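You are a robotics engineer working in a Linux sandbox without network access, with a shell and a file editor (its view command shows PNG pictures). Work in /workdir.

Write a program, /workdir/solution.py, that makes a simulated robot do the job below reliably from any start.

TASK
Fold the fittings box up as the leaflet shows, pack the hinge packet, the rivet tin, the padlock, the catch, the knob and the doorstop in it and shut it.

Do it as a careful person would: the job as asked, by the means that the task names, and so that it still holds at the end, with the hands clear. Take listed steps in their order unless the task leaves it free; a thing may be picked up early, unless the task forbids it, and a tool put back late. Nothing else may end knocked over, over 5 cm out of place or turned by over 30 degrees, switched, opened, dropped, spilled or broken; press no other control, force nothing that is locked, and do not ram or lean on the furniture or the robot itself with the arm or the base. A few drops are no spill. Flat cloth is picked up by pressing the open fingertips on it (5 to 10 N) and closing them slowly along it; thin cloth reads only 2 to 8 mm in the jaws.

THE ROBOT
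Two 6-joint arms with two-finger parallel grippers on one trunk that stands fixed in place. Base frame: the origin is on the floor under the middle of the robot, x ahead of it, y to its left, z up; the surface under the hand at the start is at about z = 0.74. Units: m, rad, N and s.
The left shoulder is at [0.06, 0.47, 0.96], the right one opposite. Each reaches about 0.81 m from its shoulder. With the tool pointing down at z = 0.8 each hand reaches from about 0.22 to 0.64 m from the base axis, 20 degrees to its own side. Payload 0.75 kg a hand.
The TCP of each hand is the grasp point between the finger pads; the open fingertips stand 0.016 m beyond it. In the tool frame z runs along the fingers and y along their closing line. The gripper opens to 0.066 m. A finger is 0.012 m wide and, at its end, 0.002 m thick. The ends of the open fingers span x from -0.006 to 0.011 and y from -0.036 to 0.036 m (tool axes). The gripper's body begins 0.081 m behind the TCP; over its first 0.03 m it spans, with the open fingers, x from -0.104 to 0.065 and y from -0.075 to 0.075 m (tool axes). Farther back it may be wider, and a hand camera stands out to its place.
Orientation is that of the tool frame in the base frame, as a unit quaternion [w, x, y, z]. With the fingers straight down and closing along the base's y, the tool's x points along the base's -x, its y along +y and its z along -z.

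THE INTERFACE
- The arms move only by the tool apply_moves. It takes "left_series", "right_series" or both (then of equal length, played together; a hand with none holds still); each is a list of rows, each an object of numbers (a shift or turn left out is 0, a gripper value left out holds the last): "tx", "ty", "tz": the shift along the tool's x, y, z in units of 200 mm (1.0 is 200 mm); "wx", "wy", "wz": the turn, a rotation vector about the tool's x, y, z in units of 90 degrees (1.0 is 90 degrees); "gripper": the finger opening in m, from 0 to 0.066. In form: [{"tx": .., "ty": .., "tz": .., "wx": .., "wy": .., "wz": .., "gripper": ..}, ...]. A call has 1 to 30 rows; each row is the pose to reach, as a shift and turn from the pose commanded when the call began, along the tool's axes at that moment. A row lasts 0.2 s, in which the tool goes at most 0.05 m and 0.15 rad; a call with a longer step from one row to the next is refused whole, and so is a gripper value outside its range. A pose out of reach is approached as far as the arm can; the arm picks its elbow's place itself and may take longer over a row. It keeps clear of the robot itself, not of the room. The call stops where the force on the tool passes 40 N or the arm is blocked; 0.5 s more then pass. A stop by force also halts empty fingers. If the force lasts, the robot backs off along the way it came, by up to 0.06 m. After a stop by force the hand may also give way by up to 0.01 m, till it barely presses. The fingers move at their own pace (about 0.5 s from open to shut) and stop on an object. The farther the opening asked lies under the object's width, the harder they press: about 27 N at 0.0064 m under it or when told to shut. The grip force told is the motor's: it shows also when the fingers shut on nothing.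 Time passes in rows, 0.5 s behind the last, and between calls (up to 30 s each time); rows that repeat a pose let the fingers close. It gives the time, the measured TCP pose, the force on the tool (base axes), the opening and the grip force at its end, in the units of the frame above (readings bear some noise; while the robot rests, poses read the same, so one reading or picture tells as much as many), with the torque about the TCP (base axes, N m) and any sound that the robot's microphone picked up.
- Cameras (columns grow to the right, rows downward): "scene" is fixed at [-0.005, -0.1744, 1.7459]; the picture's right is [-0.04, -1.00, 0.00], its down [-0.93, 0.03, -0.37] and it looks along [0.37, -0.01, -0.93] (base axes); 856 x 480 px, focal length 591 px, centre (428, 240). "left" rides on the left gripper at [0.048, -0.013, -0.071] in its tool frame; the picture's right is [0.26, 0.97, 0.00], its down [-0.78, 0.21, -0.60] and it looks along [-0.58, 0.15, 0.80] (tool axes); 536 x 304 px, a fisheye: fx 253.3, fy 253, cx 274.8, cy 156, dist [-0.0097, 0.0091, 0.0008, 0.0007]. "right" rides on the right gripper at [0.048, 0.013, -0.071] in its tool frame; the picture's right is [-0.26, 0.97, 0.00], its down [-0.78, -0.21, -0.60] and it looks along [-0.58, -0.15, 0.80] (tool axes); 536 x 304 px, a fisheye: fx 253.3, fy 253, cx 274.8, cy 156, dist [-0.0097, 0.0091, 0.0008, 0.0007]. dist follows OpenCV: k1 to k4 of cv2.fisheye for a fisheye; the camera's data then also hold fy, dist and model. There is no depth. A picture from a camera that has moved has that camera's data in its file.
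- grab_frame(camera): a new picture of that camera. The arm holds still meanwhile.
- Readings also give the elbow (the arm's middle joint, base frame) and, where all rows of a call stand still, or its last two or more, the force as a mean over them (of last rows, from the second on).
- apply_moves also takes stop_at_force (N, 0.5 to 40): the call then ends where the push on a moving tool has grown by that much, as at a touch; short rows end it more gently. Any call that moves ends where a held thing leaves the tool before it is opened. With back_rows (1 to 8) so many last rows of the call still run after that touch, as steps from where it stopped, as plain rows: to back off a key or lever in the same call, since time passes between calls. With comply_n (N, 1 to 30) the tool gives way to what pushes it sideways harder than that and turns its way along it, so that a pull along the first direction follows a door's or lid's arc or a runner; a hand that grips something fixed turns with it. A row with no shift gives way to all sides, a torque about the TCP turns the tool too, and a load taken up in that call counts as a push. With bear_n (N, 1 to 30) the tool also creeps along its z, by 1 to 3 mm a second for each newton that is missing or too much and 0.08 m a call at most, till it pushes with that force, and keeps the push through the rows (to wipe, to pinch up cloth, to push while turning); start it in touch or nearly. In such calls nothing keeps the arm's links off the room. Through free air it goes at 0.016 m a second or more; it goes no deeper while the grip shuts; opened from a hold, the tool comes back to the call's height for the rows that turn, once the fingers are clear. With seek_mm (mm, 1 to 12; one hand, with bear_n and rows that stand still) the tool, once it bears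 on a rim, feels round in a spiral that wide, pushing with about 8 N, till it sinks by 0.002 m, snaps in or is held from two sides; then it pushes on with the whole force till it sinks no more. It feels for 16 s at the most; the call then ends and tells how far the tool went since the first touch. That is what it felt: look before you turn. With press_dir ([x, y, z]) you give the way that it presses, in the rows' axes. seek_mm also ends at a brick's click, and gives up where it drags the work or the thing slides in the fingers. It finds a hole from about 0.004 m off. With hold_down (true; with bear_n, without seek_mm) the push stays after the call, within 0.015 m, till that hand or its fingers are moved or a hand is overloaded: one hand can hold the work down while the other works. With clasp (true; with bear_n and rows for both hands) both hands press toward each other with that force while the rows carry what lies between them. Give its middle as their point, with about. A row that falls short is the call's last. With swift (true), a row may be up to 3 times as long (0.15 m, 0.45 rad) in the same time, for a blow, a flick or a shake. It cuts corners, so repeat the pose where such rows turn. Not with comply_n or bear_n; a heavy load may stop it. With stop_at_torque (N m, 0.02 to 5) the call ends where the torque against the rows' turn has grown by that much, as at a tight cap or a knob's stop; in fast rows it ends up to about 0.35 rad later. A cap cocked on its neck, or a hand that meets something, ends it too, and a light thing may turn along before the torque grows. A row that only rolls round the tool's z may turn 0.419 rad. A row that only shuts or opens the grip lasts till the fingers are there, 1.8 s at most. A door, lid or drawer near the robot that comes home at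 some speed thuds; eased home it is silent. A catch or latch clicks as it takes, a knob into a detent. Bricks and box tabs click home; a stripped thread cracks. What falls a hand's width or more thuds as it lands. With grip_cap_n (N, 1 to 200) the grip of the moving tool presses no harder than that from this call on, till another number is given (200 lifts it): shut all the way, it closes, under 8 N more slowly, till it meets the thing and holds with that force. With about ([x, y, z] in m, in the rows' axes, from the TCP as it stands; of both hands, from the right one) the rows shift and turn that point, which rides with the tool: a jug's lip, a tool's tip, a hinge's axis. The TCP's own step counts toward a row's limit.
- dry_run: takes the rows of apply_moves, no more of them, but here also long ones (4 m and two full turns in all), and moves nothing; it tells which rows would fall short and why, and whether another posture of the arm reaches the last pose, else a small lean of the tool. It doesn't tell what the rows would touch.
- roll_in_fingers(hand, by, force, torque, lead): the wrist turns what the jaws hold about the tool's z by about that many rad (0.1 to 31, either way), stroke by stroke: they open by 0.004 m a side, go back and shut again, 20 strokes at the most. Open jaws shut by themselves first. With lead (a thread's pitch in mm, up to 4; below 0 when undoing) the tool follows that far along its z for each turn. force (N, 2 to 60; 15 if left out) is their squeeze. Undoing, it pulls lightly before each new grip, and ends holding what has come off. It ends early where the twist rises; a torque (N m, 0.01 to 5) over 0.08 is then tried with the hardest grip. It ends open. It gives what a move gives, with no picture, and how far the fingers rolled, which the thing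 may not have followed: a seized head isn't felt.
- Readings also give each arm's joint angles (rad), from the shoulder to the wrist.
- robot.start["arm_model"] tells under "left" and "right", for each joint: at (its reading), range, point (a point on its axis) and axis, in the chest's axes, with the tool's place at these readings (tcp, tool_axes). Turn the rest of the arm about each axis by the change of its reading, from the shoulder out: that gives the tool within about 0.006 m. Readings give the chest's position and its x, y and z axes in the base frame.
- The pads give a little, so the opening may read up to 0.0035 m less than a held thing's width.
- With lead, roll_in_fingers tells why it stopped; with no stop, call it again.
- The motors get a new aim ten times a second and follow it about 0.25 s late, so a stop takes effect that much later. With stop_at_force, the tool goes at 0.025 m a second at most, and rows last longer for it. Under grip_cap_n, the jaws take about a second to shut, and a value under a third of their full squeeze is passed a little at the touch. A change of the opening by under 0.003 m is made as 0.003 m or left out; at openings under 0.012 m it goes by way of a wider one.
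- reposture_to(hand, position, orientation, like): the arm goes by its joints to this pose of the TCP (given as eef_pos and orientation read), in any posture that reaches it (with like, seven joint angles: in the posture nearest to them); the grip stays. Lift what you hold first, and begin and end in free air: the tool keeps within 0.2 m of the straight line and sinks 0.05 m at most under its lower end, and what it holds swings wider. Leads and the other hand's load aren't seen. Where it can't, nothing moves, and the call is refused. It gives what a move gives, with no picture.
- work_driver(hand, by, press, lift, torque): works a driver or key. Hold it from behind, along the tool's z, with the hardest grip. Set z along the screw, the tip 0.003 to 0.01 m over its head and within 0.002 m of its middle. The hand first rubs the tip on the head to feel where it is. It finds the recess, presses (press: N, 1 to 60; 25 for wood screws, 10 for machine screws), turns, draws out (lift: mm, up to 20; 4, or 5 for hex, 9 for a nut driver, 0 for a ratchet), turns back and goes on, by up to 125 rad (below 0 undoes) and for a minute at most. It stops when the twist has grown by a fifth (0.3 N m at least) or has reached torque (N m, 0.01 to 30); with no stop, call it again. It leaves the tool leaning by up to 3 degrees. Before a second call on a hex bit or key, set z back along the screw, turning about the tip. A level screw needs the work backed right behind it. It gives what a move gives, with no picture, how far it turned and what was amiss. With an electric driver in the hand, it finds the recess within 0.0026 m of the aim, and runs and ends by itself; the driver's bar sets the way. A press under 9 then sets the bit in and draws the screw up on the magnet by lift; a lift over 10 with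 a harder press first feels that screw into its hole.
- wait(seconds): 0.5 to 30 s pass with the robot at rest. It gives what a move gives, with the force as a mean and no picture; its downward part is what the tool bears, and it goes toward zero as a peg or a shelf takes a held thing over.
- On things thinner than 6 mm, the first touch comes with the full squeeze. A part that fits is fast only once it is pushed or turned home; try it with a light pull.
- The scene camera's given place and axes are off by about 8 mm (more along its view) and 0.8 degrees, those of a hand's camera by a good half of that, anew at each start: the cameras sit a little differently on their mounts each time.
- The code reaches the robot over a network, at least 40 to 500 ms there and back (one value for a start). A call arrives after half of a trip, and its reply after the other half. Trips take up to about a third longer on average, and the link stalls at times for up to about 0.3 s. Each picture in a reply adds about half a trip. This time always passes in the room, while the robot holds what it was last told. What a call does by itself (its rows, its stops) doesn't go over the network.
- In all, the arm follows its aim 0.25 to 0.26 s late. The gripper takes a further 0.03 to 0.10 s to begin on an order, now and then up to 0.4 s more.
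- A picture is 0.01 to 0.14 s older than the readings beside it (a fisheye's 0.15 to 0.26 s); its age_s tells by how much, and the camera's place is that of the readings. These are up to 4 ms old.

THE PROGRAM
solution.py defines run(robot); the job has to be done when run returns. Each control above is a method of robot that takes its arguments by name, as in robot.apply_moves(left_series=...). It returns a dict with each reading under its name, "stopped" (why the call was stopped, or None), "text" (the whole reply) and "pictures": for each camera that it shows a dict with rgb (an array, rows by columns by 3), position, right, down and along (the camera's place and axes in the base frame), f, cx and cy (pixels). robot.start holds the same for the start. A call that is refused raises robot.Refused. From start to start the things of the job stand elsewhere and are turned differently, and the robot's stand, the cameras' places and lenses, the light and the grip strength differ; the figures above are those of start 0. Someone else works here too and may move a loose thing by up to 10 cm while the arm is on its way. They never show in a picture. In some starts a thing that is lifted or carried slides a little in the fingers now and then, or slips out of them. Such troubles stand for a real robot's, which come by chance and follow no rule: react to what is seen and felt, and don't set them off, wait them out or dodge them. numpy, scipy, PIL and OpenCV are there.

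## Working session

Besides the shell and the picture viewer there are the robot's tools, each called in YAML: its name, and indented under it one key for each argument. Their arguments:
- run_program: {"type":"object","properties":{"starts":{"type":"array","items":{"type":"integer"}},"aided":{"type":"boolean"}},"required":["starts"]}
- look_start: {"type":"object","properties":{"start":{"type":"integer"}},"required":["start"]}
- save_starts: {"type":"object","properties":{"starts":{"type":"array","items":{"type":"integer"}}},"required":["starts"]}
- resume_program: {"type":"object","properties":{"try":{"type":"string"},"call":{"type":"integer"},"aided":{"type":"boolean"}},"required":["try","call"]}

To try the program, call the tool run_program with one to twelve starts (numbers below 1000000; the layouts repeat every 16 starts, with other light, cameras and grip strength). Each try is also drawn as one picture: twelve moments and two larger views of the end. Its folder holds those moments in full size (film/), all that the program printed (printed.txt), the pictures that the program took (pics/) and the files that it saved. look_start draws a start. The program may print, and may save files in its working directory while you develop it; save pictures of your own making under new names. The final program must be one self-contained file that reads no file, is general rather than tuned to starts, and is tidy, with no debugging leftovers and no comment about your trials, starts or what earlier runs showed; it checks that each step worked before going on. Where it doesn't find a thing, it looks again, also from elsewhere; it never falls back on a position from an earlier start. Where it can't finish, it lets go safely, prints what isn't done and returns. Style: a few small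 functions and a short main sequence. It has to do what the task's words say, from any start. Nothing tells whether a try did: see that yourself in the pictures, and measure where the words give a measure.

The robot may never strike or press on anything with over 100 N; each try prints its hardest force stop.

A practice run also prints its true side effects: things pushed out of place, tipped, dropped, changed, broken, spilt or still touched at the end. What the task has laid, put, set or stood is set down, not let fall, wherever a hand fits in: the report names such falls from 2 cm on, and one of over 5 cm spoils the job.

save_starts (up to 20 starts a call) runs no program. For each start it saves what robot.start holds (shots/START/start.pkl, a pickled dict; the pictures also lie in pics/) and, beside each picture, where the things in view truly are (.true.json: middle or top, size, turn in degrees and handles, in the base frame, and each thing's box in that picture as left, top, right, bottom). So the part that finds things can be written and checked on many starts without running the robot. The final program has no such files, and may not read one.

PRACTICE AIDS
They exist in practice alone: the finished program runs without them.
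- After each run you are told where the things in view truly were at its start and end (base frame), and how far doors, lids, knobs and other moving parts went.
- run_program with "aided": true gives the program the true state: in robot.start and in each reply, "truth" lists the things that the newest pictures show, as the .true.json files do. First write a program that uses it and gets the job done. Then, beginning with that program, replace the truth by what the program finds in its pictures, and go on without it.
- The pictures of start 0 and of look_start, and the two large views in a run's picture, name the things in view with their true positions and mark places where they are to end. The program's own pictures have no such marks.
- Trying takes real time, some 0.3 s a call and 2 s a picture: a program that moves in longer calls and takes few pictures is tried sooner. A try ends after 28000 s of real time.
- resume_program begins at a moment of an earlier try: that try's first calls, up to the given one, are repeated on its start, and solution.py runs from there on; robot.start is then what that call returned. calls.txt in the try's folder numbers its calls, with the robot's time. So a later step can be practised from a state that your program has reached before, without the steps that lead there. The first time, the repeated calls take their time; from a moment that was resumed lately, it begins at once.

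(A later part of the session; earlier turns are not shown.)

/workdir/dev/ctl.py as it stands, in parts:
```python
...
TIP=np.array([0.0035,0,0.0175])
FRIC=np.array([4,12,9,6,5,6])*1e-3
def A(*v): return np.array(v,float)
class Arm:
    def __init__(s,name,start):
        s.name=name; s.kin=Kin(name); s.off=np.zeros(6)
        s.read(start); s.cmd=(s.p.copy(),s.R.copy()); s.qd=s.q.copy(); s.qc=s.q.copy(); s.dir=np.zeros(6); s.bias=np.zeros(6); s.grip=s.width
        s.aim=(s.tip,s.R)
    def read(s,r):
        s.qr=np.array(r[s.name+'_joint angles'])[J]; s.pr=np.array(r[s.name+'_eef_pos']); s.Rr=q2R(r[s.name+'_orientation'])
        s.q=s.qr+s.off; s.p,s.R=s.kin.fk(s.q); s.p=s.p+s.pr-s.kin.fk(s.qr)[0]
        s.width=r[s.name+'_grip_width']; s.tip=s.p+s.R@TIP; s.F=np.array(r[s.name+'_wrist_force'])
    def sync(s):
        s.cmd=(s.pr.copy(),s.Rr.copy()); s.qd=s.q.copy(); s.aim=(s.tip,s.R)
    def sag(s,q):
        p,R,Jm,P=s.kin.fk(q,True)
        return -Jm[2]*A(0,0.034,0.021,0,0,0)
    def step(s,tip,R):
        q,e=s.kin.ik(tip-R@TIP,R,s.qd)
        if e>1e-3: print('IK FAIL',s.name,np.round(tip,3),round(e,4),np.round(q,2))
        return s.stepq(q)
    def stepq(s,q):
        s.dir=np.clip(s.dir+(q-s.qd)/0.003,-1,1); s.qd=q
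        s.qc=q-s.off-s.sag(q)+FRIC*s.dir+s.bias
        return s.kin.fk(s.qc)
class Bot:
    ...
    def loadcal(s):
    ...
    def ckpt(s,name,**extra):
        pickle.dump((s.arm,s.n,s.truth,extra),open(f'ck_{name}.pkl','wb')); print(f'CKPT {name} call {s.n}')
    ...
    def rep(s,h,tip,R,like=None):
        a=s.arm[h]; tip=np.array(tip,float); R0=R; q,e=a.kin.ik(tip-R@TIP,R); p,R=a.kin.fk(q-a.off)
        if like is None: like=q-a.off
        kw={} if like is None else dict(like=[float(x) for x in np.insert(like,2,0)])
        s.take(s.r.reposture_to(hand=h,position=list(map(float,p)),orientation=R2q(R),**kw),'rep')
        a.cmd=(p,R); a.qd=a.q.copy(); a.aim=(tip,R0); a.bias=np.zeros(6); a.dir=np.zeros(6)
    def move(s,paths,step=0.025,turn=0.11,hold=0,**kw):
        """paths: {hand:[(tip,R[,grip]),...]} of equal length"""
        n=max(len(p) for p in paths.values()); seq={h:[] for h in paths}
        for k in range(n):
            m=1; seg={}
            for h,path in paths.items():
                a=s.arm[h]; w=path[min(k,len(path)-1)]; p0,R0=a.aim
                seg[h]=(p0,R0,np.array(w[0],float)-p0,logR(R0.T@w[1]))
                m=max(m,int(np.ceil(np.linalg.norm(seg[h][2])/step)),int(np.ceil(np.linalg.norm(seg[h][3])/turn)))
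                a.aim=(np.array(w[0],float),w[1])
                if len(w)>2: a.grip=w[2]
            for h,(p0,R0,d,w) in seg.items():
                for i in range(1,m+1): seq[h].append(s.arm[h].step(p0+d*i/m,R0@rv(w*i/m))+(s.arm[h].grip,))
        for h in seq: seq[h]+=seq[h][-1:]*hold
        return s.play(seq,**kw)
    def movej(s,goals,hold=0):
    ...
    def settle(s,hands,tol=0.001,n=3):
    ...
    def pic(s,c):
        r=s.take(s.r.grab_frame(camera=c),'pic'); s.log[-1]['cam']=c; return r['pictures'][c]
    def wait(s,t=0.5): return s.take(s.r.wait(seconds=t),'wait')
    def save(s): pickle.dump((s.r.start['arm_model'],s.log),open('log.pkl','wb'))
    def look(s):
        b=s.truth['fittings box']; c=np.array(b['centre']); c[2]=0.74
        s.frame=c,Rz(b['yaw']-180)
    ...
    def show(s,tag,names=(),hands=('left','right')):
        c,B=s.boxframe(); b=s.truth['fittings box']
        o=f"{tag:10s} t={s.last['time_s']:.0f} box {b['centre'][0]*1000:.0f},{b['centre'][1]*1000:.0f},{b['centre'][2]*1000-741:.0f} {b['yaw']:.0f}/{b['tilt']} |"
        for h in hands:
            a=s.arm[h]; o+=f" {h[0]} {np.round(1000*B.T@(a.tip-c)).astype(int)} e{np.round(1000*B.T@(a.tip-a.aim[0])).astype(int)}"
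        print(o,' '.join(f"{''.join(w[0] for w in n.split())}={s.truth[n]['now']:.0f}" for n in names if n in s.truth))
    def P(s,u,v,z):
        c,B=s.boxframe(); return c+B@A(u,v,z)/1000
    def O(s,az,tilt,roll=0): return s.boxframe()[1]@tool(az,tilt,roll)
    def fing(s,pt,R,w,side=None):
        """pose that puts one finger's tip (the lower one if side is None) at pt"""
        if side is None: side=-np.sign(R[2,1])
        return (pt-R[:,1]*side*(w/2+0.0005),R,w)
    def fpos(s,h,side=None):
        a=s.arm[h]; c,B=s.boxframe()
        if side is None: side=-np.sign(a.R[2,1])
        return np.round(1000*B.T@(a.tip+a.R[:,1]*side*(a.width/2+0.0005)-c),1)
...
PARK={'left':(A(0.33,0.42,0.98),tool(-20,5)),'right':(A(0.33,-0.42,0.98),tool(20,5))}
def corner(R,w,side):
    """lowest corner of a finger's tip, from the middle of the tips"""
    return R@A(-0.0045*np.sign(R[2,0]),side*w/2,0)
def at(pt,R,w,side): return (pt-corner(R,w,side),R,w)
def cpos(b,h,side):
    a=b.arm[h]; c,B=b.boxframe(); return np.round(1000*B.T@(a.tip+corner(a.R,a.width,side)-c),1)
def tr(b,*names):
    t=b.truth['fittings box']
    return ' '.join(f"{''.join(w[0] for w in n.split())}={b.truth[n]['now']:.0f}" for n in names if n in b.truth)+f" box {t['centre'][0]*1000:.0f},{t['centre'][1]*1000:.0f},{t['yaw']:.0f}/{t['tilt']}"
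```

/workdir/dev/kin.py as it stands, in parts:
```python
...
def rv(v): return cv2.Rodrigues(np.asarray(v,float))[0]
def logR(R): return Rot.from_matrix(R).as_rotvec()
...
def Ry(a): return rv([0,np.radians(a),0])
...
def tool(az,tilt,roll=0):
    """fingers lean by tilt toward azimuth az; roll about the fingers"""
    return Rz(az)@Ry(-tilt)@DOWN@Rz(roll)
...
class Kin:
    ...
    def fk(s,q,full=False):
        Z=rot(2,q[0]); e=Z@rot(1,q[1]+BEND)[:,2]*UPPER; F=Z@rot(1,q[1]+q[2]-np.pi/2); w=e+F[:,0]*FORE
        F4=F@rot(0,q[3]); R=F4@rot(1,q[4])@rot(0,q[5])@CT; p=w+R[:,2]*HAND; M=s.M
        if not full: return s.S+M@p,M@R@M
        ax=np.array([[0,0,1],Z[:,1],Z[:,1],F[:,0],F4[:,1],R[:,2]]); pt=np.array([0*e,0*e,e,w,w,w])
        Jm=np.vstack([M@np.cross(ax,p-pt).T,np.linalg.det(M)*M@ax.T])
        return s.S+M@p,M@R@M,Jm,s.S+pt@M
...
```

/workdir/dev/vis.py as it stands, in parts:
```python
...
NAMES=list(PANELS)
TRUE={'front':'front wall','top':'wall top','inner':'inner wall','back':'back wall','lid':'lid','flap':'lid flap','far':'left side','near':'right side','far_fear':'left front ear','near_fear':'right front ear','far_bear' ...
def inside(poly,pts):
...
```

```bash
cd /workdir && head -17 runs/016*/printed.txt | cut -c1-150; python3 - <<'EOF'
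import sys,glob,pickle; sys.path.insert(0,'/workdir/dev')
from kin import *
am,log=pickle.load(open('runs/016_start3/log.pkl','rb')); off=pickle.load(open('dev/cal.pkl','rb'))[3,'right']['off']; k=Kin('right')
X=[];Y=[]
for l in log[5:]:
    if l['tag']!='move': continue
    d=l['right']; qr=d['q']-off; p,R,Jm,P=k.fk(qr,True); e=d['qc']-qr
    X.append(np.r_[e,Jm[2]]); Y.append(np.r_[-Jm[:3].T@d['F'],-Jm[3:].T@d['M']])
X=np.array(X);Y=np.array(Y)
for j in range(6):
    a=np.c_[X[:,j],X[:,6+j]] if j in(1,2) else X[:,j:j+1]
    for nm,y in(('F',Y[:,j]),('F+M',Y[:,j]+Y[:,6+j]),('M',Y[:,6+j])):
        c=np.linalg.lstsq(a,y,rcond=None)[0]; print(j+1,nm,np.round(c,1),'res %.2f of %.2f'%(np.std(a@c-y),np.std(y)),end=' | ')
    print()
EOF
```

```text
calibration of start 3
hover    [ 153.3 -281.8    3.9] [ 1. -2. -1.] [-8.4 -3.3  4. ] [-0.18, 0.22, 0.07] [  0.  -7. -13.   9.  -9.  -6.]  box 431,46,175/0
down     [ 153.2 -281.1   -0.8] [-0. -4. -0.] [1.4 1.  3.1] [0.01, -0.13, 0.06] [-2. -9.  5. -6. -4.  7.]  box 431,46,175/0
down     [ 152.3 -282.5   -2.9] [-0. -3. -2.] [1.4 1.1 9.3] [-0.28, 0.47, 0.04] [-4. -3.  7. -9. -6.  9.]  box 431,46,175/0
down     [ 152.2 -282.5   -3. ] [-1. -4. -6.] [-0.7  0.8 13.1] [-0.25, 0.49, 0.02] [ -5.   3.   6. -19.  -8.  20.]  box 431,46,175/0
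down     [ 152.3 -282.7   -3.1] [ -2.  -5. -10.] [-2.9 -0.6 16.7] [-0.2, 0.66, -0.02] [-10.  11.   4.  -4.  -8.   5.]  box 431,46,175/0
10       [ 152.3 -282.4   -2.8] [ -6.   4. -10.] [-5.7 -4.5 14.6] [0.0, 0.07, -0.01] [ 16.  11.   6. -18.  -7.  24.]  box 431,46,175/0
20       [ 152.4 -282.1   -2.7] [-10.  13. -10.] [-10.6  -9.6  15.8] [0.1, -0.22, 0.0] [32. 11.  1. -3. -6.  9.]  box 431,46,175/0
30       [ 152.6 -282.1   -2.6] [-15.  22. -10.] [ -9.8 -11.3  16.8] [-0.11, 0.11, -0.03] [51. 12. -6.  2. -2.  7.]  box 431,46,175/0
40       [ 153.3 -281.8   -2.6] [-19.  31. -10.] [-10.8 -14.8  19.1] [-0.28, 0.29, -0.02] [ 68.  12.  -8.  17. -11.  -4.]  box 431,46,175/0
60       [ 153.2 -276.4   -2.3] [-28.  44. -11.] [-12.7 -21.6  21.7] [-0.11, -0.26, 0.06] [ 95.   9.  -8.  32.  -4. -13.]  box 431,46,175/0
30       [ 152.2 -274.3   -2.5] [-15.  14. -11.] [9.4 2.3 1.8] [-0.26, 0.1, 0.04] [ 31. -18.  14.   9.  -3.   5.]  box 431,46,175/0
0        [ 151.1 -274.5   -2.6] [ -2. -13. -11.] [ 9.2  7.1 -2.2] [0.12, -0.2, 0.04] [-25. -17.  11.  -2.  -2.  -2.]  box 431,46,175/0
-20      [ 162.5 -296.7   -2.6] [ -3.  -9. -11.] [-0.5  0.1  2.2] [0.1, -0.24, -0.03] [-15.  -8.  -3. -36.   6.  42.]  box 431,46,175/0
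-40      [ 166.6 -305.6   -3. ] [  2. -18. -10.] [-17.1  -2.2  13.6] [-0.01, -0.06, 0.01] [-35.   4.  -9.   2.  -4.  -7.]  box 431,46,175/0
-60      [ 167.4 -306.1   -3. ] [  9. -35. -10.] [-19.2   1.9  16.9] [0.09, 0.09, -0.03] [-68.  14. -17. -15.   2.  -1.]  box 431,46,175/0
0        [ 166.7 -304.9   -2.8] [-14.  18. -10.] [12.7  0.3 -0.4] [-0.18, 0.1, -0.08] [ 45. -15.   8.  -4.   1.   8.]  box 431,46,175/0
1 F [73.2] res 0.47 of 2.29 | 1 F+M [73.4] res 0.49 of 2.29 | 1 M [0.2] res 0.05 of 0.05 | 
2 F [202.3  -8.1] res 2.12 of 3.35 | 2 F+M [198.1  -8. ] res 1.96 of 3.21 | 2 M [-4.2  0.2] res 0.31 of 0.31 | 
3 F [290.9  -3.5] res 1.27 of 2.97 | 3 F+M [275.4  -3.3] res 1.15 of 2.79 | 3 M [-15.6   0.2] res 0.28 of 0.31 | 
4 F [8.7] res 0.17 of 0.20 | 4 F+M [11.1] res 0.19 of 0.24 | 4 M [2.3] res 0.07 of 0.07 | 
5 F [-37.2] res 1.51 of 1.52 | 5 F+M [-3.6] res 1.37 of 1.37 | 5 M [33.6] res 0.25 of 0.31 | 
6 F [-0.] res 0.00 of 0.00 | 6 F+M [-0.1] res 0.06 of 0.06 | 6 M [-0.1] res 0.06 of 0.06 | 
```

```bash
cd /workdir && python3 - <<'EOF'
s=open('dev/ctl.py').read()
s=s.replace("FRIC=np.array([4,12,9,6,5,6])*1e-3","FRIC=np.array([3,14,8,4,4,4])*1e-3\nSTIFF=np.array([73,230,250,15,37,12.])")
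s=s.replace("        s.aim=(s.tip,s.R)\n    def read","        s.aim=(s.tip,s.R); s.push=np.zeros(3); s.load=np.zeros(6)\n    def read")
s=s.replace("s.qd=s.q.copy(); s.aim=(s.tip,s.R)\n    def sag","s.qd=s.q.copy(); s.aim=(s.tip,s.R); s.push=np.zeros(3); s.load=np.zeros(6)\n    def sag")
s=s.replace("def step(s,tip,R):","def step(s,tip,R,F=None):").replace("return s.stepq(q)\n","return s.stepq(q,F)\n")
s=s.replace("""    def stepq(s,q):
        s.dir=np.clip(s.dir+(q-s.qd)/0.003,-1,1); s.qd=q
        s.qc=q-s.off-s.sag(q)+FRIC*s.dir+s.bias""","""    def stepq(s,q,F=None):
        if F is not None: s.push=F
        p,R,Jm,_=s.kin.fk(q,True); load=Jm.T@np.r_[s.push,np.cross(R@TIP,s.push)]/STIFF
        s.dir=np.clip(s.dir+(q-s.qd+load-s.load)/0.003,-1,1); s.qd=q; s.load=load
        s.qc=q-s.off-s.sag(q)+FRIC*s.dir+s.bias+load""")
s=s.replace("seg[h]=(p0,R0,np.array(w[0],float)-p0,logR(R0.T@w[1]))","seg[h]=(p0,R0,np.array(w[0],float)-p0,logR(R0.T@w[1]),a.push,np.array(w[3],float) if len(w)>3 else np.zeros(3))")
s=s.replace("int(np.ceil(np.linalg.norm(seg[h][3])/turn)))","int(np.ceil(np.linalg.norm(seg[h][3])/turn)),int(np.ceil(np.linalg.norm(seg[h][5]-a.push)/4)))")
s=s.replace("for h,(p0,R0,d,w) in seg.items():","for h,(p0,R0,d,w,F0,F1) in seg.items():").replace("R0@rv(w*i/m))+(s.arm[h].grip,)","R0@rv(w*i/m),F0+(F1-F0)*i/m)+(s.arm[h].grip,)")
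s=s.replace("def at(pt,R,w,side): return (pt-corner(R,w,side),R,w)","def at(pt,R,w,side,F=(0,0,0)): return (pt-corner(R,w,side),R,w,np.array(F,float))")
open('dev/ctl.py','w').write(s)
EOF
cat > solution.py <<'EOF'
import sys; sys.path.insert(0,'/workdir/dev')
from ctl import *
def run(robot):
    b=Bot(robot); b.loadcal()
    for h in PARK: b.rep(h,*PARK[h])
    b.pic('scene'); b.look()
    R=b.O(90,35,0); b.movej({'right':at(b.P(10,-25,50),R,0.066,0)}); b.move({'right':[at(b.P(10,-25,6),R,0.066,0)]}); b.move({'right':[at(b.P(10,-25,1),R,0.066,0),at(b.P(10,-25,1),R,0.066,0,(0,0,-20))]},step=0.003); b.show('held'); print(b.R.F)
    b.look(); B=b.frame[1]
    R=B@Ry(-7)@tool(-90,30,0); side=-np.sign(R[0,1])
    def st(tag): print(f'{tag!s:8s}',cpos(b,'left',side),b.L.F,tr(b,'right side','right front ear'))
    def arc(th,f,w=0.066,r=51.4,v=40):
        c,s=np.cos(np.radians(th)),np.sin(np.radians(th))
        return at(b.P(-96.4-r*c-1*s,v,1.5+r*s-1*c),R,w,side,B@A(c,0,-s)*f)
    b.movej({'left':at(b.P(-154,40,30),R,0.066,side)}); b.move({'left':[at(b.P(-152,40,2),R,0.066,side)]},step=0.01); b.settle(['left']); st('hover')
    b.move({'left':[at(b.P(-152,40,0),R,0.066,side,(0,0,-2))]},step=0.002); st('down'); b.pic('left')
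    b.move({'left':[at(b.P(-148,40,0),R,0.066,side,B@A(5,0,-1))]},step=0.002); st('in'); b.pic('left')
    for th in(10,20,30,45):
        b.move({'left':[arc(th-5,5),arc(th,5)]},step=0.006); st(th); b.pic('left')
    b.move({'left':[arc(45,0,r=70)]}); st('off'); b.pic('left'); b.wait(3); st('wait')
    b.ckpt('a')
    b.save()
EOF
```

```text
(no output)
```

run_program:
  starts: [3]
  aided: true

```text
start 3: the program ran to its end; ended at 33 s after 26 calls; force stops 0; side effects: order box is still touched; picture: runs/017_start3/film.png
truly, at the start (base frame, m): fittings box middle [0.431, 0.046, 0.741], turned 175.0 degrees; hinge packet middle [0.342, -0.304, 0.75], turned -164.0 degrees; fittings box inside top [0.431, 0.045, 0.743], turned 175.0 degrees; rivet tin middle [0.45, -0.361, 0.75], turned 37.0 degrees; padlock middle [0.686, -0.288, 0.748], turned 63.0 degrees; catch middle [0.304, 0.286, 0.748], turned -53.0 degrees; knob middle [0.542, 0.375, 0.752], turned 35.0 degrees; doorstop middle [0.468, 0.294, 0.751], turned -63.0 degrees; fittings box right front ear middle [0.318, 0.157, 0.741], turned to -0.0 degrees (shut 90.0, open 0.0); fittings box inner wall middle [0.445, 0.203, 0.741], turned to -0.0 degrees (shut 90.0, open 0.0); fittings box wall top middle [0.442, 0.174, 0.741], turned to -0.0 degrees (shut 90.0, open 0.0); fittings box front wall middle [0.44, 0.146, 0.741], turned to -0.0 degrees (shut 90.0, open 0.0); fittings box right lid wing middle [0.302, -0.14, 0.741], turned to 0.0 degrees (shut 90.0, open 0.0); fittings box lid middle [0.413, -0.147, 0.741], turned to 0.0 degrees (shut 90.0, open 0.0); fittings box right back ear middle [0.3, -0.041, 0.741], turned to 0.0 degrees (shut 90.0, open 0.0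); fittings box right side middle [0.309, 0.058, 0.741], turned to 0.0 degrees (shut 90.0, open 0.0)
truly, at the end (base frame, m): fittings box middle [0.43, 0.044, 0.741], turned 175.0 degrees; hinge packet middle [0.342, -0.304, 0.75], turned -164.0 degrees; fittings box inside top [0.43, 0.043, 0.743], turned 175.0 degrees; rivet tin middle [0.45, -0.361, 0.75], turned 37.0 degrees; padlock middle [0.686, -0.288, 0.748], turned 63.0 degrees; knob middle [0.542, 0.375, 0.752], turned 35.0 degrees; doorstop middle [0.468, 0.294, 0.751], turned -63.0 degrees; fittings box back wall middle [0.421, -0.055, 0.741], turned to 0.1 degrees (shut 90.0, open 0.0); fittings box right side middle [0.308, 0.056, 0.741], turned to 0.1 degrees (shut 90.0, open 0.0); fittings box right front ear middle [0.317, 0.155, 0.742], turned to -0.0 degrees (shut 90.0, open 0.0); fittings box left side middle [0.551, 0.033, 0.742], turned to 0.1 degrees (shut 90.0, open 0.0); fittings box front wall middle [0.439, 0.144, 0.742], turned to 0.0 degrees (shut 90.0, open 0.0); fittings box left back ear middle [0.542, -0.066, 0.742], turned to 0.1 degrees (shut 90.0, open 0.0); fittings box right back ear middle [0.299, -0.043, 0.742], turned to 0.1 degrees (shut 90.0, open 0.0); fittings box wall top middle [0.442, 0.172, 0.742], turned to -0.0 degrees (shut 90.0, open 0.0); fittings box lid middle [0.412, -0.149, 0.742], turned to -0.1 degrees (shut 90.0, open 0.0)
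truly, parts that move: fittings box right front ear turns from 90 (shut) to 0 (open) degrees: -0 at the start, -0 to -0 on the way, -0 at the end; fittings box inner wall turns from 90 (shut) to 0 (open) degrees: -0 at the start, -0 to -0 on the way, -0 at the end; fittings box wall top turns from 90 (shut) to 0 (open) degrees: -0 at the start, -0 to -0 on the way, -0 at the end; fittings box front wall turns from 90 (shut) to 0 (open) degrees: -0 at the start, -0 to -0 on the way, 0 at the end; fittings box right lid wing turns from 90 (shut) to 0 (open) degrees: 0 at the start, 0 to 0 on the way, 0 at the end; fittings box lid turns from 90 (shut) to 0 (open) degrees: 0 at the start, -0.1 to 0 on the way, -0.1 at the end; fittings box right back ear turns from 90 (shut) to 0 (open) degrees: 0 at the start, 0 to 0.1 on the way, 0.1 at the end; fittings box right side turns from 90 (shut) to 0 (open) degrees: 0 at the start, 0 to 6.8 on the way, 0.1 at the end
calibration of start 3
held       t=11 box 430,45,0 175/0 | l [-135  364  235] e[-2  0 -5] r [  7 -21   3] e[-3  0  0] 
[ 5.3  7.2 24.9]
hover    [-152.6   39.5    2.1] [-4.8  4.   4.8] rs=0 rfe=-0 box 430,45,175/0
down     [-152.4   39.     0.3] [-4.2  5.8  9.1] rs=0 rfe=-0 box 430,45,175/0
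in       [-148.6   38.3    0.1] [-12.    8.3  12.4] rs=0 rfe=-0 box 430,45,175/0
10       [-147.9   38.5    5.9] [-5.2 -3.4 -9.5] rs=7 rfe=-0 box 430,45,175/0
20       [-128.3   45.1   19.6] [-1.1  0.3 -5.1] rs=0 rfe=-0 box 430,44,175/0
30       [-128.6   45.6   26.2] [-1.5 -1.2 -7.6] rs=0 rfe=-0 box 430,44,175/0
45       [-123.6   45.    34.8] [-1.  -0.9 -7.9] rs=0 rfe=-0 box 430,44,175/0
off      [-148.9   39.8   50.8] [ 7.  -8.9 -7.3] rs=0 rfe=-0 box 430,44,175/0
wait     [-149.    40.1   51.5] [ 5.2 -4.4 -5.5] rs=0 rfe=-0 box 430,44,175/0
CKPT a call 26
```

```bash
cd /workdir && cat > solution.py <<'EOF'
import sys; sys.path.insert(0,'/workdir/dev')
from ctl import *
def run(robot):
    b=Bot(robot); b.loadcal()
    for h in PARK: b.rep(h,*PARK[h])
    b.pic('scene'); b.look()
    H=b.O(90,35,0); hp=b.P(45,0,2); b.movej({'right':at(hp+A(0,0,0.05),H,0.066,0)}); b.move({'right':[at(hp+A(0,0,0.004),H,0.066,0)]}); b.move({'right':[at(hp,H,0.066,0),at(hp,H,0.066,0,(0,0,-24))]},step=0.003); b.show('held'); print(b.R.F)
    b.look(); B=b.frame[1]
    R=B@Ry(-7)@tool(-90,30,0); side=-np.sign(R[0,1]); V=10; f=11
    def st(tag): print(f'{tag!s:8s}',cpos(b,'left',side),b.L.F,b.R.F,tr(b,'right side','right front ear'))
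    def arc(th,f,w=0.066,r=51.4,v=V):
        c,s=np.cos(np.radians(th)),np.sin(np.radians(th))
        return at(b.P(-96.4-r*c-1*s,v,1.5+r*s-1*c),R,w,side,B@(A(c,0,-s)*f+A(s,0,c)*min(th/3,4)*(f>0)))
    def hold(f): return at(hp,H,0.066,0,B@A(-0.7*f,0,-24))
    b.movej({'left':at(b.P(-154,V,30),R,0.066,side)}); b.move({'left':[at(b.P(-152,V,2),R,0.066,side)]},step=0.01); b.settle(['left']); st('hover')
    b.move({'left':[at(b.P(-152,V,0),R,0.066,side,(0,0,-2))]},step=0.002); st('down'); b.pic('left')
    b.move({'left':[at(b.P(-148,V,0),R,0.066,side,B@A(f,0,-1))],'right':[hold(f)]},step=0.002); st('in'); b.ckpt('a')
    b.move({'left':[arc(th,f) for th in range(0,41,8)],'right':[hold(f*np.cos(np.radians(th))) for th in range(0,41,8)]},step=0.02); st(40); b.pic('left')
    b.move({'left':[arc(40,0),arc(40,0,r=70)],'right':[hold(0)]}); st('off'); b.pic('left'); b.wait(3); st('wait')
    b.ckpt('b')
    b.save()
EOF
```

```text
(no output)
```

run_program:
  starts: [3]
  aided: true

```text
start 3: the program crashed; ended at 20 s after 11 calls; force stops 1, the hardest at 40 N; side effects: none; picture: runs/018_start3/film.png
truly, at the start (base frame, m): fittings box middle [0.431, 0.046, 0.741], turned 175.0 degrees; hinge packet middle [0.342, -0.304, 0.75], turned -164.0 degrees; fittings box inside top [0.431, 0.045, 0.743], turned 175.0 degrees; rivet tin middle [0.45, -0.361, 0.75], turned 37.0 degrees; padlock middle [0.686, -0.288, 0.748], turned 63.0 degrees; catch middle [0.304, 0.286, 0.748], turned -53.0 degrees; knob middle [0.542, 0.375, 0.752], turned 35.0 degrees; doorstop middle [0.468, 0.294, 0.751], turned -63.0 degrees; fittings box right front ear middle [0.318, 0.157, 0.741], turned to -0.0 degrees (shut 90.0, open 0.0); fittings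 box inner wall middle [0.445, 0.203, 0.741], turned to -0.0 degrees (shut 90.0, open 0.0); fittings box wall top middle [0.442, 0.174, 0.741], turned to -0.0 degrees (shut 90.0, open 0.0); fittings box front wall middle [0.44, 0.146, 0.741], turned to -0.0 degrees (shut 90.0, open 0.0); fittings box right lid wing middle [0.302, -0.14, 0.741], turned to 0.0 degrees (shut 90.0, open 0.0); fittings box lid middle [0.413, -0.147, 0.741], turned to 0.0 degrees (shut 90.0, open 0.0); fittings box right back ear middle [0.3, -0.041, 0.741], turned to 0.0 degrees (shut 90.0, open 0.0); fittings box right side middle [0.309, 0.058, 0.741], turned to 0.0 degrees (shut 90.0, open 0.0)
truly, at the end (base frame, m): fittings box middle [0.429, 0.041, 0.741], turned 175.0 degrees; hinge packet middle [0.342, -0.304, 0.75], turned -164.0 degrees; fittings box inside top [0.429, 0.04, 0.743], turned 175.0 degrees; rivet tin middle [0.45, -0.361, 0.75], turned 37.0 degrees; padlock middle [0.686, -0.288, 0.748], turned 63.0 degrees; knob middle [0.542, 0.375, 0.752], turned 35.0 degrees; doorstop middle [0.468, 0.294, 0.751], turned -63.0 degrees; fittings box right side middle [0.307, 0.052, 0.742], turned to 0.1 degrees (shut 90.0, open 0.0); fittings box left side middle [0.551, 0.031, 0.742], turned to 0.1 degrees (shut 90.0, open 0.0); fittings box right front ear middle [0.316, 0.152, 0.742], turned to 0.1 degrees (shut 90.0, open 0.0); fittings box back wall middle [0.42, -0.058, 0.742], turned to 0.0 degrees (shut 90.0, open 0.0); fittings box front wall middle [0.438, 0.141, 0.742], turned to 0.0 degrees (shut 90.0, open 0.0); fittings box right back ear middle [0.299, -0.047, 0.742], turned to 0.1 degrees (shut 90.0, open 0.0); fittings box left back ear middle [0.542, -0.068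, 0.742], turned to 0.1 degrees (shut 90.0, open 0.0); fittings box left front ear middle [0.559, 0.13, 0.742], turned to 0.1 degrees (shut 90.0, open 0.0); fittings box wall top middle [0.44, 0.169, 0.742], turned to -0.0 degrees (shut 90.0, open 0.0)
truly, parts that move: fittings box right front ear turns from 90 (shut) to 0 (open) degrees: -0 at the start, -0 to 0.1 on the way, 0.1 at the end; fittings box inner wall turns from 90 (shut) to 0 (open) degrees: -0 at the start, -0 to -0 on the way, -0 at the end; fittings box wall top turns from 90 (shut) to 0 (open) degrees: -0 at the start, -0 to -0 on the way, -0 at the end; fittings box front wall turns from 90 (shut) to 0 (open) degrees: -0 at the start, -0 to -0 on the way, 0 at the end; fittings box right lid wing turns from 90 (shut) to 0 (open) degrees: 0 at the start, 0 to 0 on the way, 0 at the end; fittings box lid turns from 90 (shut) to 0 (open) degrees: 0 at the start, 0 to 0 on the way, 0 at the end; fittings box right back ear turns from 90 (shut) to 0 (open) degrees: 0 at the start, 0 to 0.1 on the way, 0.1 at the end; fittings box right side turns from 90 (shut) to 0 (open) degrees: 0 at the start, 0 to 0.1 on the way, 0.1 at the end
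calibration of start 3
held       t=11 box 430,44,0 175/0 | l [-135  364  235] e[-2  0 -5] r [42  2  3] e[-3 -2 -2] 
[ 3.7  6.7 30.6]
hover    [-152.8   10.5    2. ] [-4.8  5.7  5.2] [ 2.3  5.6 31.4] rs=0 rfe=0 box 429,43,175/0
down     [-151.5   10.6    0.7] [-4.4  5.8  8. ] [ 1.9  6.5 31. ] rs=0 rfe=0 box 429,43,175/0
   !! stops so far: 1, the hardest at 40 N
   !! stopped in row 3 (right hand): the force on the tool passed its limit at 40 N (the readings are from after the stop); the commanded pose is now the measured one
Traceback (most recent call last):
  File "solution.py", line 17, in run
    b.move({'left':[at(b.P(-148,V,0),R,0.066,side,B@A(f,0,-1))],'right':[hold(f)]},step=0.002); st('in'); b.ckpt('a')
    ~~~~~~^^^^^^^^^^^^^^^^^^^^^^^^^^^^^^^^^^^^^^^^^^^^^^^^^^^^^^^^^^^^^^^^^^^^^^^^^^^^^^^^^^^^
  File "/workdir/dev/ctl.py", line 80, in move
    return s.play(seq,**kw)
           ~~~~~~^^^^^^^^^^
  File "/workdir/dev/ctl.py", line 104, in play
    if r['stopped'] or 'out of reach' in r['text']: s.save(); raise RuntimeError('stopped')
                                                              ^^^^^^^^^^^^^^^^^^^^^^^^^^^^^
RuntimeError: stopped
```

```bash
cd /workdir && cat > solution.py <<'EOF'
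import sys; sys.path.insert(0,'/workdir/dev')
from ctl import *
def run(robot):
    b=Bot(robot); b.loadcal()
    for h in PARK: b.rep(h,*PARK[h])
    b.pic('scene'); b.look()
    H=b.O(90,35,0); hp=b.P(-95,10,2); b.movej({'right':at(hp+A(0,0,0.05),H,0.066,0)}); b.move({'right':[at(hp+A(0,0,0.004),H,0.066,0)]}); b.move({'right':[at(hp,H,0.066,0),at(hp,H,0.066,0,(0,0,-15))]},step=0.003); b.show('held'); print(b.R.F)
    b.look(); B=b.frame[1]
    R=b.O(-90,55,-90); side=-np.sign(R[2,1]); U=-120; f=5
    def pose(p,F=A(0,0,0)): return b.fing(p,R,0.066)+(B@F,)
    def st(tag): print(f'{tag!s:8s}',b.fpos('left'),b.L.F,b.R.F,tr(b,'right side','right front ear'))
    def arc(th,f,r=59):
        c,s=np.cos(np.radians(th)),np.sin(np.radians(th))
        return pose(b.P(U,70.7+r*c+0.5*s,1.5+r*s-0.5*c),A(0,-c,-s)*f+A(0,-s,c)*min(th/10,1.5)*(f>0))
    b.movej({'left':pose(b.P(U,138,30))}); b.move({'left':[pose(b.P(U,134,2))]},step=0.01); b.settle(['left']); st('hover')
    b.move({'left':[pose(b.P(U,134,0),A(0,0,-1.5))]},step=0.002); st('down'); b.pic('left')
    b.move({'left':[pose(b.P(U,129.7,0.5),A(0,-f,-1))]},step=0.002); st('in'); b.ckpt('a')
    for th in(15,30,45):
        b.move({'left':[arc(th-7,f),arc(th,f)]},step=0.01); st(th); b.pic('left')
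    b.move({'left':[arc(45,0),arc(45,0,r=80)]}); st('off'); b.pic('left'); b.wait(3); st('wait'); b.wait(10); st('wait')
    b.ckpt('b')
    b.save()
EOF
```

```text
(no output)
```

run_program:
  starts: [3]
  aided: true

```text
start 3: the program ran to its end; ended at 42 s after 24 calls; force stops 0; side effects: order box is still touched; order box right side is still touched; picture: runs/019_start3/film.png
truly, at the start (base frame, m): fittings box middle [0.431, 0.046, 0.741], turned 175.0 degrees; hinge packet middle [0.342, -0.304, 0.75], turned -164.0 degrees; fittings box inside top [0.431, 0.045, 0.743], turned 175.0 degrees; rivet tin middle [0.45, -0.361, 0.75], turned 37.0 degrees; padlock middle [0.686, -0.288, 0.748], turned 63.0 degrees; catch middle [0.304, 0.286, 0.748], turned -53.0 degrees; knob middle [0.542, 0.375, 0.752], turned 35.0 degrees; doorstop middle [0.468, 0.294, 0.751], turned -63.0 degrees; fittings box right front ear middle [0.318, 0.157, 0.741], turned to -0.0 degrees (shut 90.0, open 0.0); fittings box inner wall middle [0.445, 0.203, 0.741], turned to -0.0 degrees (shut 90.0, open 0.0); fittings box wall top middle [0.442, 0.174, 0.741], turned to -0.0 degrees (shut 90.0, open 0.0); fittings box front wall middle [0.44, 0.146, 0.741], turned to -0.0 degrees (shut 90.0, open 0.0); fittings box right lid wing middle [0.302, -0.14, 0.741], turned to 0.0 degrees (shut 90.0, open 0.0); fittings box lid middle [0.413, -0.147, 0.741], turned to 0.0 degrees (shut 90.0, open 0.0); fittings box right back ear middle [0.3, -0.041, 0.741], turned to 0.0 degrees (shut 90.0, open 0.0); fittings box right side middle [0.309, 0.058, 0.741], turned to 0.0 degrees (shut 90.0, open 0.0)
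truly, at the end (base frame, m): fittings box middle [0.43, 0.045, 0.741], turned 175.0 degrees; hinge packet middle [0.342, -0.304, 0.75], turned -164.0 degrees; fittings box inside top [0.43, 0.043, 0.743], turned 175.0 degrees; rivet tin middle [0.45, -0.361, 0.75], turned 37.0 degrees; padlock middle [0.686, -0.288, 0.748], turned 63.0 degrees; catch middle [0.304, 0.286, 0.748], turned -53.0 degrees; knob middle [0.542, 0.375, 0.752], turned 35.0 degrees; doorstop middle [0.468, 0.294, 0.751], turned -63.0 degrees; fittings box right side middle [0.308, 0.055, 0.741], turned to -0.1 degrees (shut 90.0, open 0.0); fittings box right front ear middle [0.317, 0.154, 0.746], turned to 9.7 degrees (shut 90.0, open 0.0); fittings box right back ear middle [0.3, -0.044, 0.742], turned to 0.1 degrees (shut 90.0, open 0.0); fittings box front wall middle [0.438, 0.144, 0.742], turned to 0.0 degrees (shut 90.0, open 0.0); fittings box back wall middle [0.421, -0.055, 0.741], turned to 0.0 degrees (shut 90.0, open 0.0); fittings box wall top middle [0.441, 0.173, 0.742], turned to -0.0 degrees (shut 90.0, open 0.0); fittings box inner wall middle [0.443, 0.201, 0.742], turned to -0.0 degrees (shut 90.0, open 0.0); fittings box right lid wing middle [0.302, -0.142, 0.741], turned to 0.0 degrees (shut 90.0, open 0.0)
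truly, parts that move: fittings box right front ear turns from 90 (shut) to 0 (open) degrees: -0 at the start, -0 to 31.3 on the way, 9.7 at the end; fittings box inner wall turns from 90 (shut) to 0 (open) degrees: -0 at the start, -0 to -0 on the way, -0 at the end; fittings box wall top turns from 90 (shut) to 0 (open) degrees: -0 at the start, -0 to -0 on the way, -0 at the end; fittings box front wall turns from 90 (shut) to 0 (open) degrees: -0 at the start, -0 to -0 on the way, 0 at the end; fittings box right lid wing turns from 90 (shut) to 0 (open) degrees: 0 at the start, 0 to 0 on the way, 0 at the end; fittings box lid turns from 90 (shut) to 0 (open) degrees: 0 at the start, 0 to 0 on the way, 0 at the end; fittings box right back ear turns from 90 (shut) to 0 (open) degrees: 0 at the start, 0 to 0.1 on the way, 0.1 at the end; fittings box right side turns from 90 (shut) to 0 (open) degrees: 0 at the start, -0.1 to 0 on the way, -0.1 at the end
calibration of start 3
held       t=11 box 430,45,0 175/0 | l [-135  364  235] e[-2  0 -5] r [-98  13   4] e[-3 -1 -1] 
[ 1.3  1.7 19.1]
hover    [-119.9  133.2    1.3] [-5.4  1.9  5.2] [ 0.6  2.2 20.3] rs=-0 rfe=0 box 430,45,175/0
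down     [-120.   133.4    0.2] [-7.4  5.9 13.6] [ 1.   3.4 20.3] rs=-0 rfe=0 box 430,45,175/0
in       [-120.   128.3    1.3] [-1.8  8.3  0.7] [ 1.   2.6 21.6] rs=-0 rfe=0 box 430,45,175/0
CKPT a call 14
15       [-119.8  125.2   19.1] [ 4.9  1.6 -7.8] [ 1.4  2.7 21. ] rs=-0 rfe=17 box 430,45,175/0
30       [-120.1  119.6   31.3] [ 6.1  1.3 -8. ] [ 1.5  4.  20.5] rs=-0 rfe=30 box 430,45,175/0
45       [-124.4  107.    44. ] [-0.5  0.8 -7.2] [ 1.8  4.2 21. ] rs=-0 rfe=10 box 430,45,175/0
off      [-119.5  126.4   57.5] [ 5.6 -4.4 -7.5] [ 2.1  3.9 20.7] rs=-0 rfe=10 box 430,45,175/0
wait     [-120.6  127.1   57.7] [ 6.8 -4.  -7.3] [ 2.6  3.7 21.2] rs=-0 rfe=10 box 430,45,175/0
wait     [-121.3  126.9   58.6] [ 3.7 -2.5 -5.8] [ 2.5  4.2 21.2] rs=-0 rfe=10 box 430,45,175/0
CKPT b call 24
```

```bash
cd /workdir && cat > solution.py <<'EOF'
import sys; sys.path.insert(0,'/workdir/dev')
from ctl import *
def run(robot):
    b=Bot(robot); b.loadcal()
    for h in PARK: b.rep(h,*PARK[h])
    b.pic('scene'); b.look()
    H=b.O(90,35,0); hp=b.P(45,0,3); N=17; b.movej({'right':at(hp+A(0,0,0.05),H,0.066,0)}); b.move({'right':[at(hp+A(0,0,0.004),H,0.066,0)]}); b.move({'right':[at(hp,H,0.066,0),at(hp,H,0.066,0,(0,0,-N))]},step=0.003); b.show('held'); print(b.R.F)
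    for f,step in((10,0.03),(10,0.012),(7,0.03)):
        b.look(); B=b.frame[1]
        R=B@Ry(-7)@tool(-90,30,0); side=-np.sign(R[0,1]); V=10
        def st(tag): print(f'{tag!s:8s}',cpos(b,'left',side),b.L.F,b.R.F,tr(b,'right side','right front ear'))
        def arc(th,f,w=0.066,r=51.4,v=V):
            c,s=np.cos(np.radians(th)),np.sin(np.radians(th))
            return at(b.P(-96.4-r*c-1*s,v,1.5+r*s-1*c),R,w,side,B@(A(c,0,-s)*f+A(s,0,c)*min(th/3,5)*(f>0)))
        def hold(f): return at(hp,H,0.066,0,B@A(-0.5*f,0,-N))
        b.movej({'left':at(b.P(-156,V,40),R,0.066,side)}); b.move({'left':[at(b.P(-152,V,2),R,0.066,side)]},step=0.01); b.settle(['left']); st('hover')
        b.move({'left':[at(b.P(-152,V,0),R,0.066,side,(0,0,-2))]},step=0.002); st('down'); b.pic('left')
        b.move({'left':[at(b.P(-148,V,0),R,0.066,side,B@A(f,0,-1))],'right':[hold(f)]},step=0.002); st('in')
        T=(20,40) if step>0.02 else(10,20,30,40)
        b.move({'left':[arc(th,f) for th in T],'right':[hold(f*np.cos(np.radians(th))) for th in T]},step=0.03); st(40); b.pic('left')
        b.move({'left':[arc(40,0),arc(40,0,r=70)],'right':[hold(0)]}); st('off'); b.pic('left')
        if b.truth['right side']['now']>3: break
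    b.ckpt('b')
    b.save()
EOF
sed -i 's|int(np.ceil(np.linalg.norm(seg\[h\]\[5\]-a.push)/4))|int(np.ceil(np.linalg.norm(seg[h][5]-a.push)/6))|' dev/ctl.py
```

```text
(no output)
```

run_program:
  starts: [3]
  aided: true

```text
start 3: the program ran to its end; ended at 25 s after 18 calls; force stops 0; side effects: order box is still touched; picture: runs/020_start3/film.png
truly, at the start (base frame, m): fittings box middle [0.431, 0.046, 0.741], turned 175.0 degrees; hinge packet middle [0.342, -0.304, 0.75], turned -164.0 degrees; fittings box inside top [0.431, 0.045, 0.743], turned 175.0 degrees; rivet tin middle [0.45, -0.361, 0.75], turned 37.0 degrees; padlock middle [0.686, -0.288, 0.748], turned 63.0 degrees; catch middle [0.304, 0.286, 0.748], turned -53.0 degrees; knob middle [0.542, 0.375, 0.752], turned 35.0 degrees; doorstop middle [0.468, 0.294, 0.751], turned -63.0 degrees; fittings box right front ear middle [0.318, 0.157, 0.741], turned to -0.0 degrees (shut 90.0, open 0.0); fittings box inner wall middle [0.445, 0.203, 0.741], turned to -0.0 degrees (shut 90.0, open 0.0); fittings box wall top middle [0.442, 0.174, 0.741], turned to -0.0 degrees (shut 90.0, open 0.0); fittings box front wall middle [0.44, 0.146, 0.741], turned to -0.0 degrees (shut 90.0, open 0.0); fittings box right lid wing middle [0.302, -0.14, 0.741], turned to 0.0 degrees (shut 90.0, open 0.0); fittings box lid middle [0.413, -0.147, 0.741], turned to 0.0 degrees (shut 90.0, open 0.0); fittings box right back ear middle [0.3, -0.041, 0.741], turned to 0.0 degrees (shut 90.0, open 0.0); fittings box right side middle [0.309, 0.058, 0.741], turned to 0.0 degrees (shut 90.0, open 0.0)
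truly, at the end (base frame, m): fittings box middle [0.431, 0.041, 0.741], turned 175.0 degrees; hinge packet middle [0.342, -0.304, 0.75], turned -164.0 degrees; fittings box inside top [0.431, 0.039, 0.743], turned 175.0 degrees; rivet tin middle [0.45, -0.361, 0.75], turned 37.0 degrees; padlock middle [0.686, -0.288, 0.748], turned 63.0 degrees; knob middle [0.542, 0.375, 0.752], turned 35.0 degrees; doorstop middle [0.468, 0.294, 0.751], turned -63.0 degrees; fittings box right side middle [0.312, 0.052, 0.752], turned to 25.2 degrees (shut 90.0, open 0.0); fittings box left side middle [0.553, 0.03, 0.742], turned to 0.1 degrees (shut 90.0, open 0.0); fittings box right front ear middle [0.321, 0.151, 0.752], turned to 0.0 degrees (shut 90.0, open 0.0); fittings box back wall middle [0.422, -0.058, 0.741], turned to 0.1 degrees (shut 90.0, open 0.0); fittings box front wall middle [0.44, 0.14, 0.742], turned to 0.1 degrees (shut 90.0, open 0.0); fittings box left back ear middle [0.544, -0.069, 0.742], turned to 0.1 degrees (shut 90.0, open 0.0); fittings box right back ear middle [0.303, -0.047, 0.752], turned to 0.0 degrees (shut 90.0, open 0.0); fittings box left front ear middle [0.561, 0.13, 0.742], turned to 0.1 degrees (shut 90.0, open 0.0); fittings box wall top middle [0.442, 0.169, 0.742], turned to -0.0 degrees (shut 90.0, open 0.0)
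truly, parts that move: fittings box right front ear turns from 90 (shut) to 0 (open) degrees: -0 at the start, -0 to -0 on the way, 0 at the end; fittings box inner wall turns from 90 (shut) to 0 (open) degrees: -0 at the start, -0 to -0 on the way, -0 at the end; fittings box wall top turns from 90 (shut) to 0 (open) degrees: -0 at the start, -0 to -0 on the way, -0 at the end; fittings box front wall turns from 90 (shut) to 0 (open) degrees: -0 at the start, -0 to 0.1 on the way, 0.1 at the end; fittings box right lid wing turns from 90 (shut) to 0 (open) degrees: 0 at the start, 0 to 0 on the way, 0 at the end; fittings box lid turns from 90 (shut) to 0 (open) degrees: 0 at the start, 0 to 0 on the way, 0 at the end; fittings box right back ear turns from 90 (shut) to 0 (open) degrees: 0 at the start, 0 to 0 on the way, 0 at the end; fittings box right side turns from 90 (shut) to 0 (open) degrees: 0 at the start, 0 to 45.6 on the way, 25.2 at the end
calibration of start 3
held       t=11 box 430,45,0 175/0 | l [-135  364  235] e[-1  0 -5] r [41  3  3] e[-4 -1 -2] 
[ 4.6  7.1 22. ]
hover    [-151.8    9.7    3.1] [-0.5 -1.1 -7.1] [ 6.1  9.3 21.9] rs=0 rfe=0 box 430,45,175/0
down     [-151.9    9.5    0.4] [-3.4  7.3 11.5] [ 5.4  8.7 22.7] rs=0 rfe=0 box 430,45,175/0
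in       [-147.4    7.6    0.4] [-16.5   6.1   3. ] [ 5.3  2.6 22.2] rs=0 rfe=0 box 430,42,175/0
40       [-135.2    6.8   33.1] [-15.9   5.1  -0.7] [12.2  9.9 22.2] rs=40 rfe=0 box 431,41,175/0
off      [-149.3    8.1   46.3] [ 7.4 -8.2 -7.6] [-4.7 -4.5 22.3] rs=25 rfe=0 box 431,41,175/0
CKPT b call 18
```

```bash
cd /workdir && cat > solution.py <<'EOF'
import sys; sys.path.insert(0,'/workdir/dev')
from ctl import *
def run(robot):
    b=Bot(robot); b.loadcal()
    for h in PARK: b.rep(h,*PARK[h])
    b.pic('scene'); b.look()
    H=b.O(90,35,0); hp=b.P(50,-5,3); N=17; b.movej({'right':at(hp+A(0,0,0.05),H,0.066,0)}); b.move({'right':[at(hp+A(0,0,0.004),H,0.066,0)]}); b.move({'right':[at(hp,H,0.066,0),at(hp,H,0.066,0,(0,0,-N))]},step=0.003); b.show('held'); print(b.R.F)
    b.look(); B=b.frame[1]; f=10
    R=B@Ry(-7)@tool(-90,30,0); side=-np.sign(R[0,1]); V=15
    def st(tag): print(f'{tag!s:8s}',cpos(b,'left',side),b.L.F,b.R.F,tr(b,'right side','right front ear'))
    def arc(th,f,t,w=0.066,r=51.4,n=1):
        c,s=np.cos(np.radians(th)),np.sin(np.radians(th))
        return at(b.P(-96.4-r*c-n*s,V,1.5+r*s-n*c),R,w,side,B@(A(c,0,-s)*f+A(s,0,c)*t))
    def hold(f): return at(hp,H,0.066,0,B@A(-0.5*f,0,-N))
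    b.movej({'left':at(b.P(-156,V,40),R,0.066,side)}); b.move({'left':[at(b.P(-152,V,2),R,0.066,side)]},step=0.01); b.settle(['left']); st('hover')
    b.move({'left':[at(b.P(-152,V,0),R,0.066,side,(0,0,-2))]},step=0.002); st('down'); b.pic('left')
    b.move({'left':[at(b.P(-148,V,0),R,0.066,side,B@A(f,0,-1))],'right':[hold(f)]},step=0.002); st('in')
    T=(20,40,60,75)
    b.move({'left':[arc(th,f,4) for th in T]+[arc(75,3,3)],'right':[hold(f*np.cos(np.radians(th))+3) for th in T]},step=0.03); st(75)
    b.move({'left':[arc(70,0,0,r=65)],'right':[hold(0)]}); st('off'); b.pic('left'); b.look()
    b.move({'left':[arc(40,0,0,r=65),arc(40,0,0,r=42)]}); st('under')
    b.move({'left':[arc(th,0,3,r=42,n=1.5) for th in(55,70,80,90)]},step=0.01); st(90); b.wait(15); st(90)
    b.move({'left':[arc(55,0,0,r=42)]}); st('off')
    b.move({'left':[arc(th,0,4,r=42,n=1.5) for th in(70,80,90,100,107)]},step=0.01); st(107); b.pic('scene')
    b.move({'left':[arc(70,0,0,r=42)]}); st('off'); b.wait(10); st('off')
    b.ckpt('b')
    b.save()
EOF
```

```text
(no output)
```

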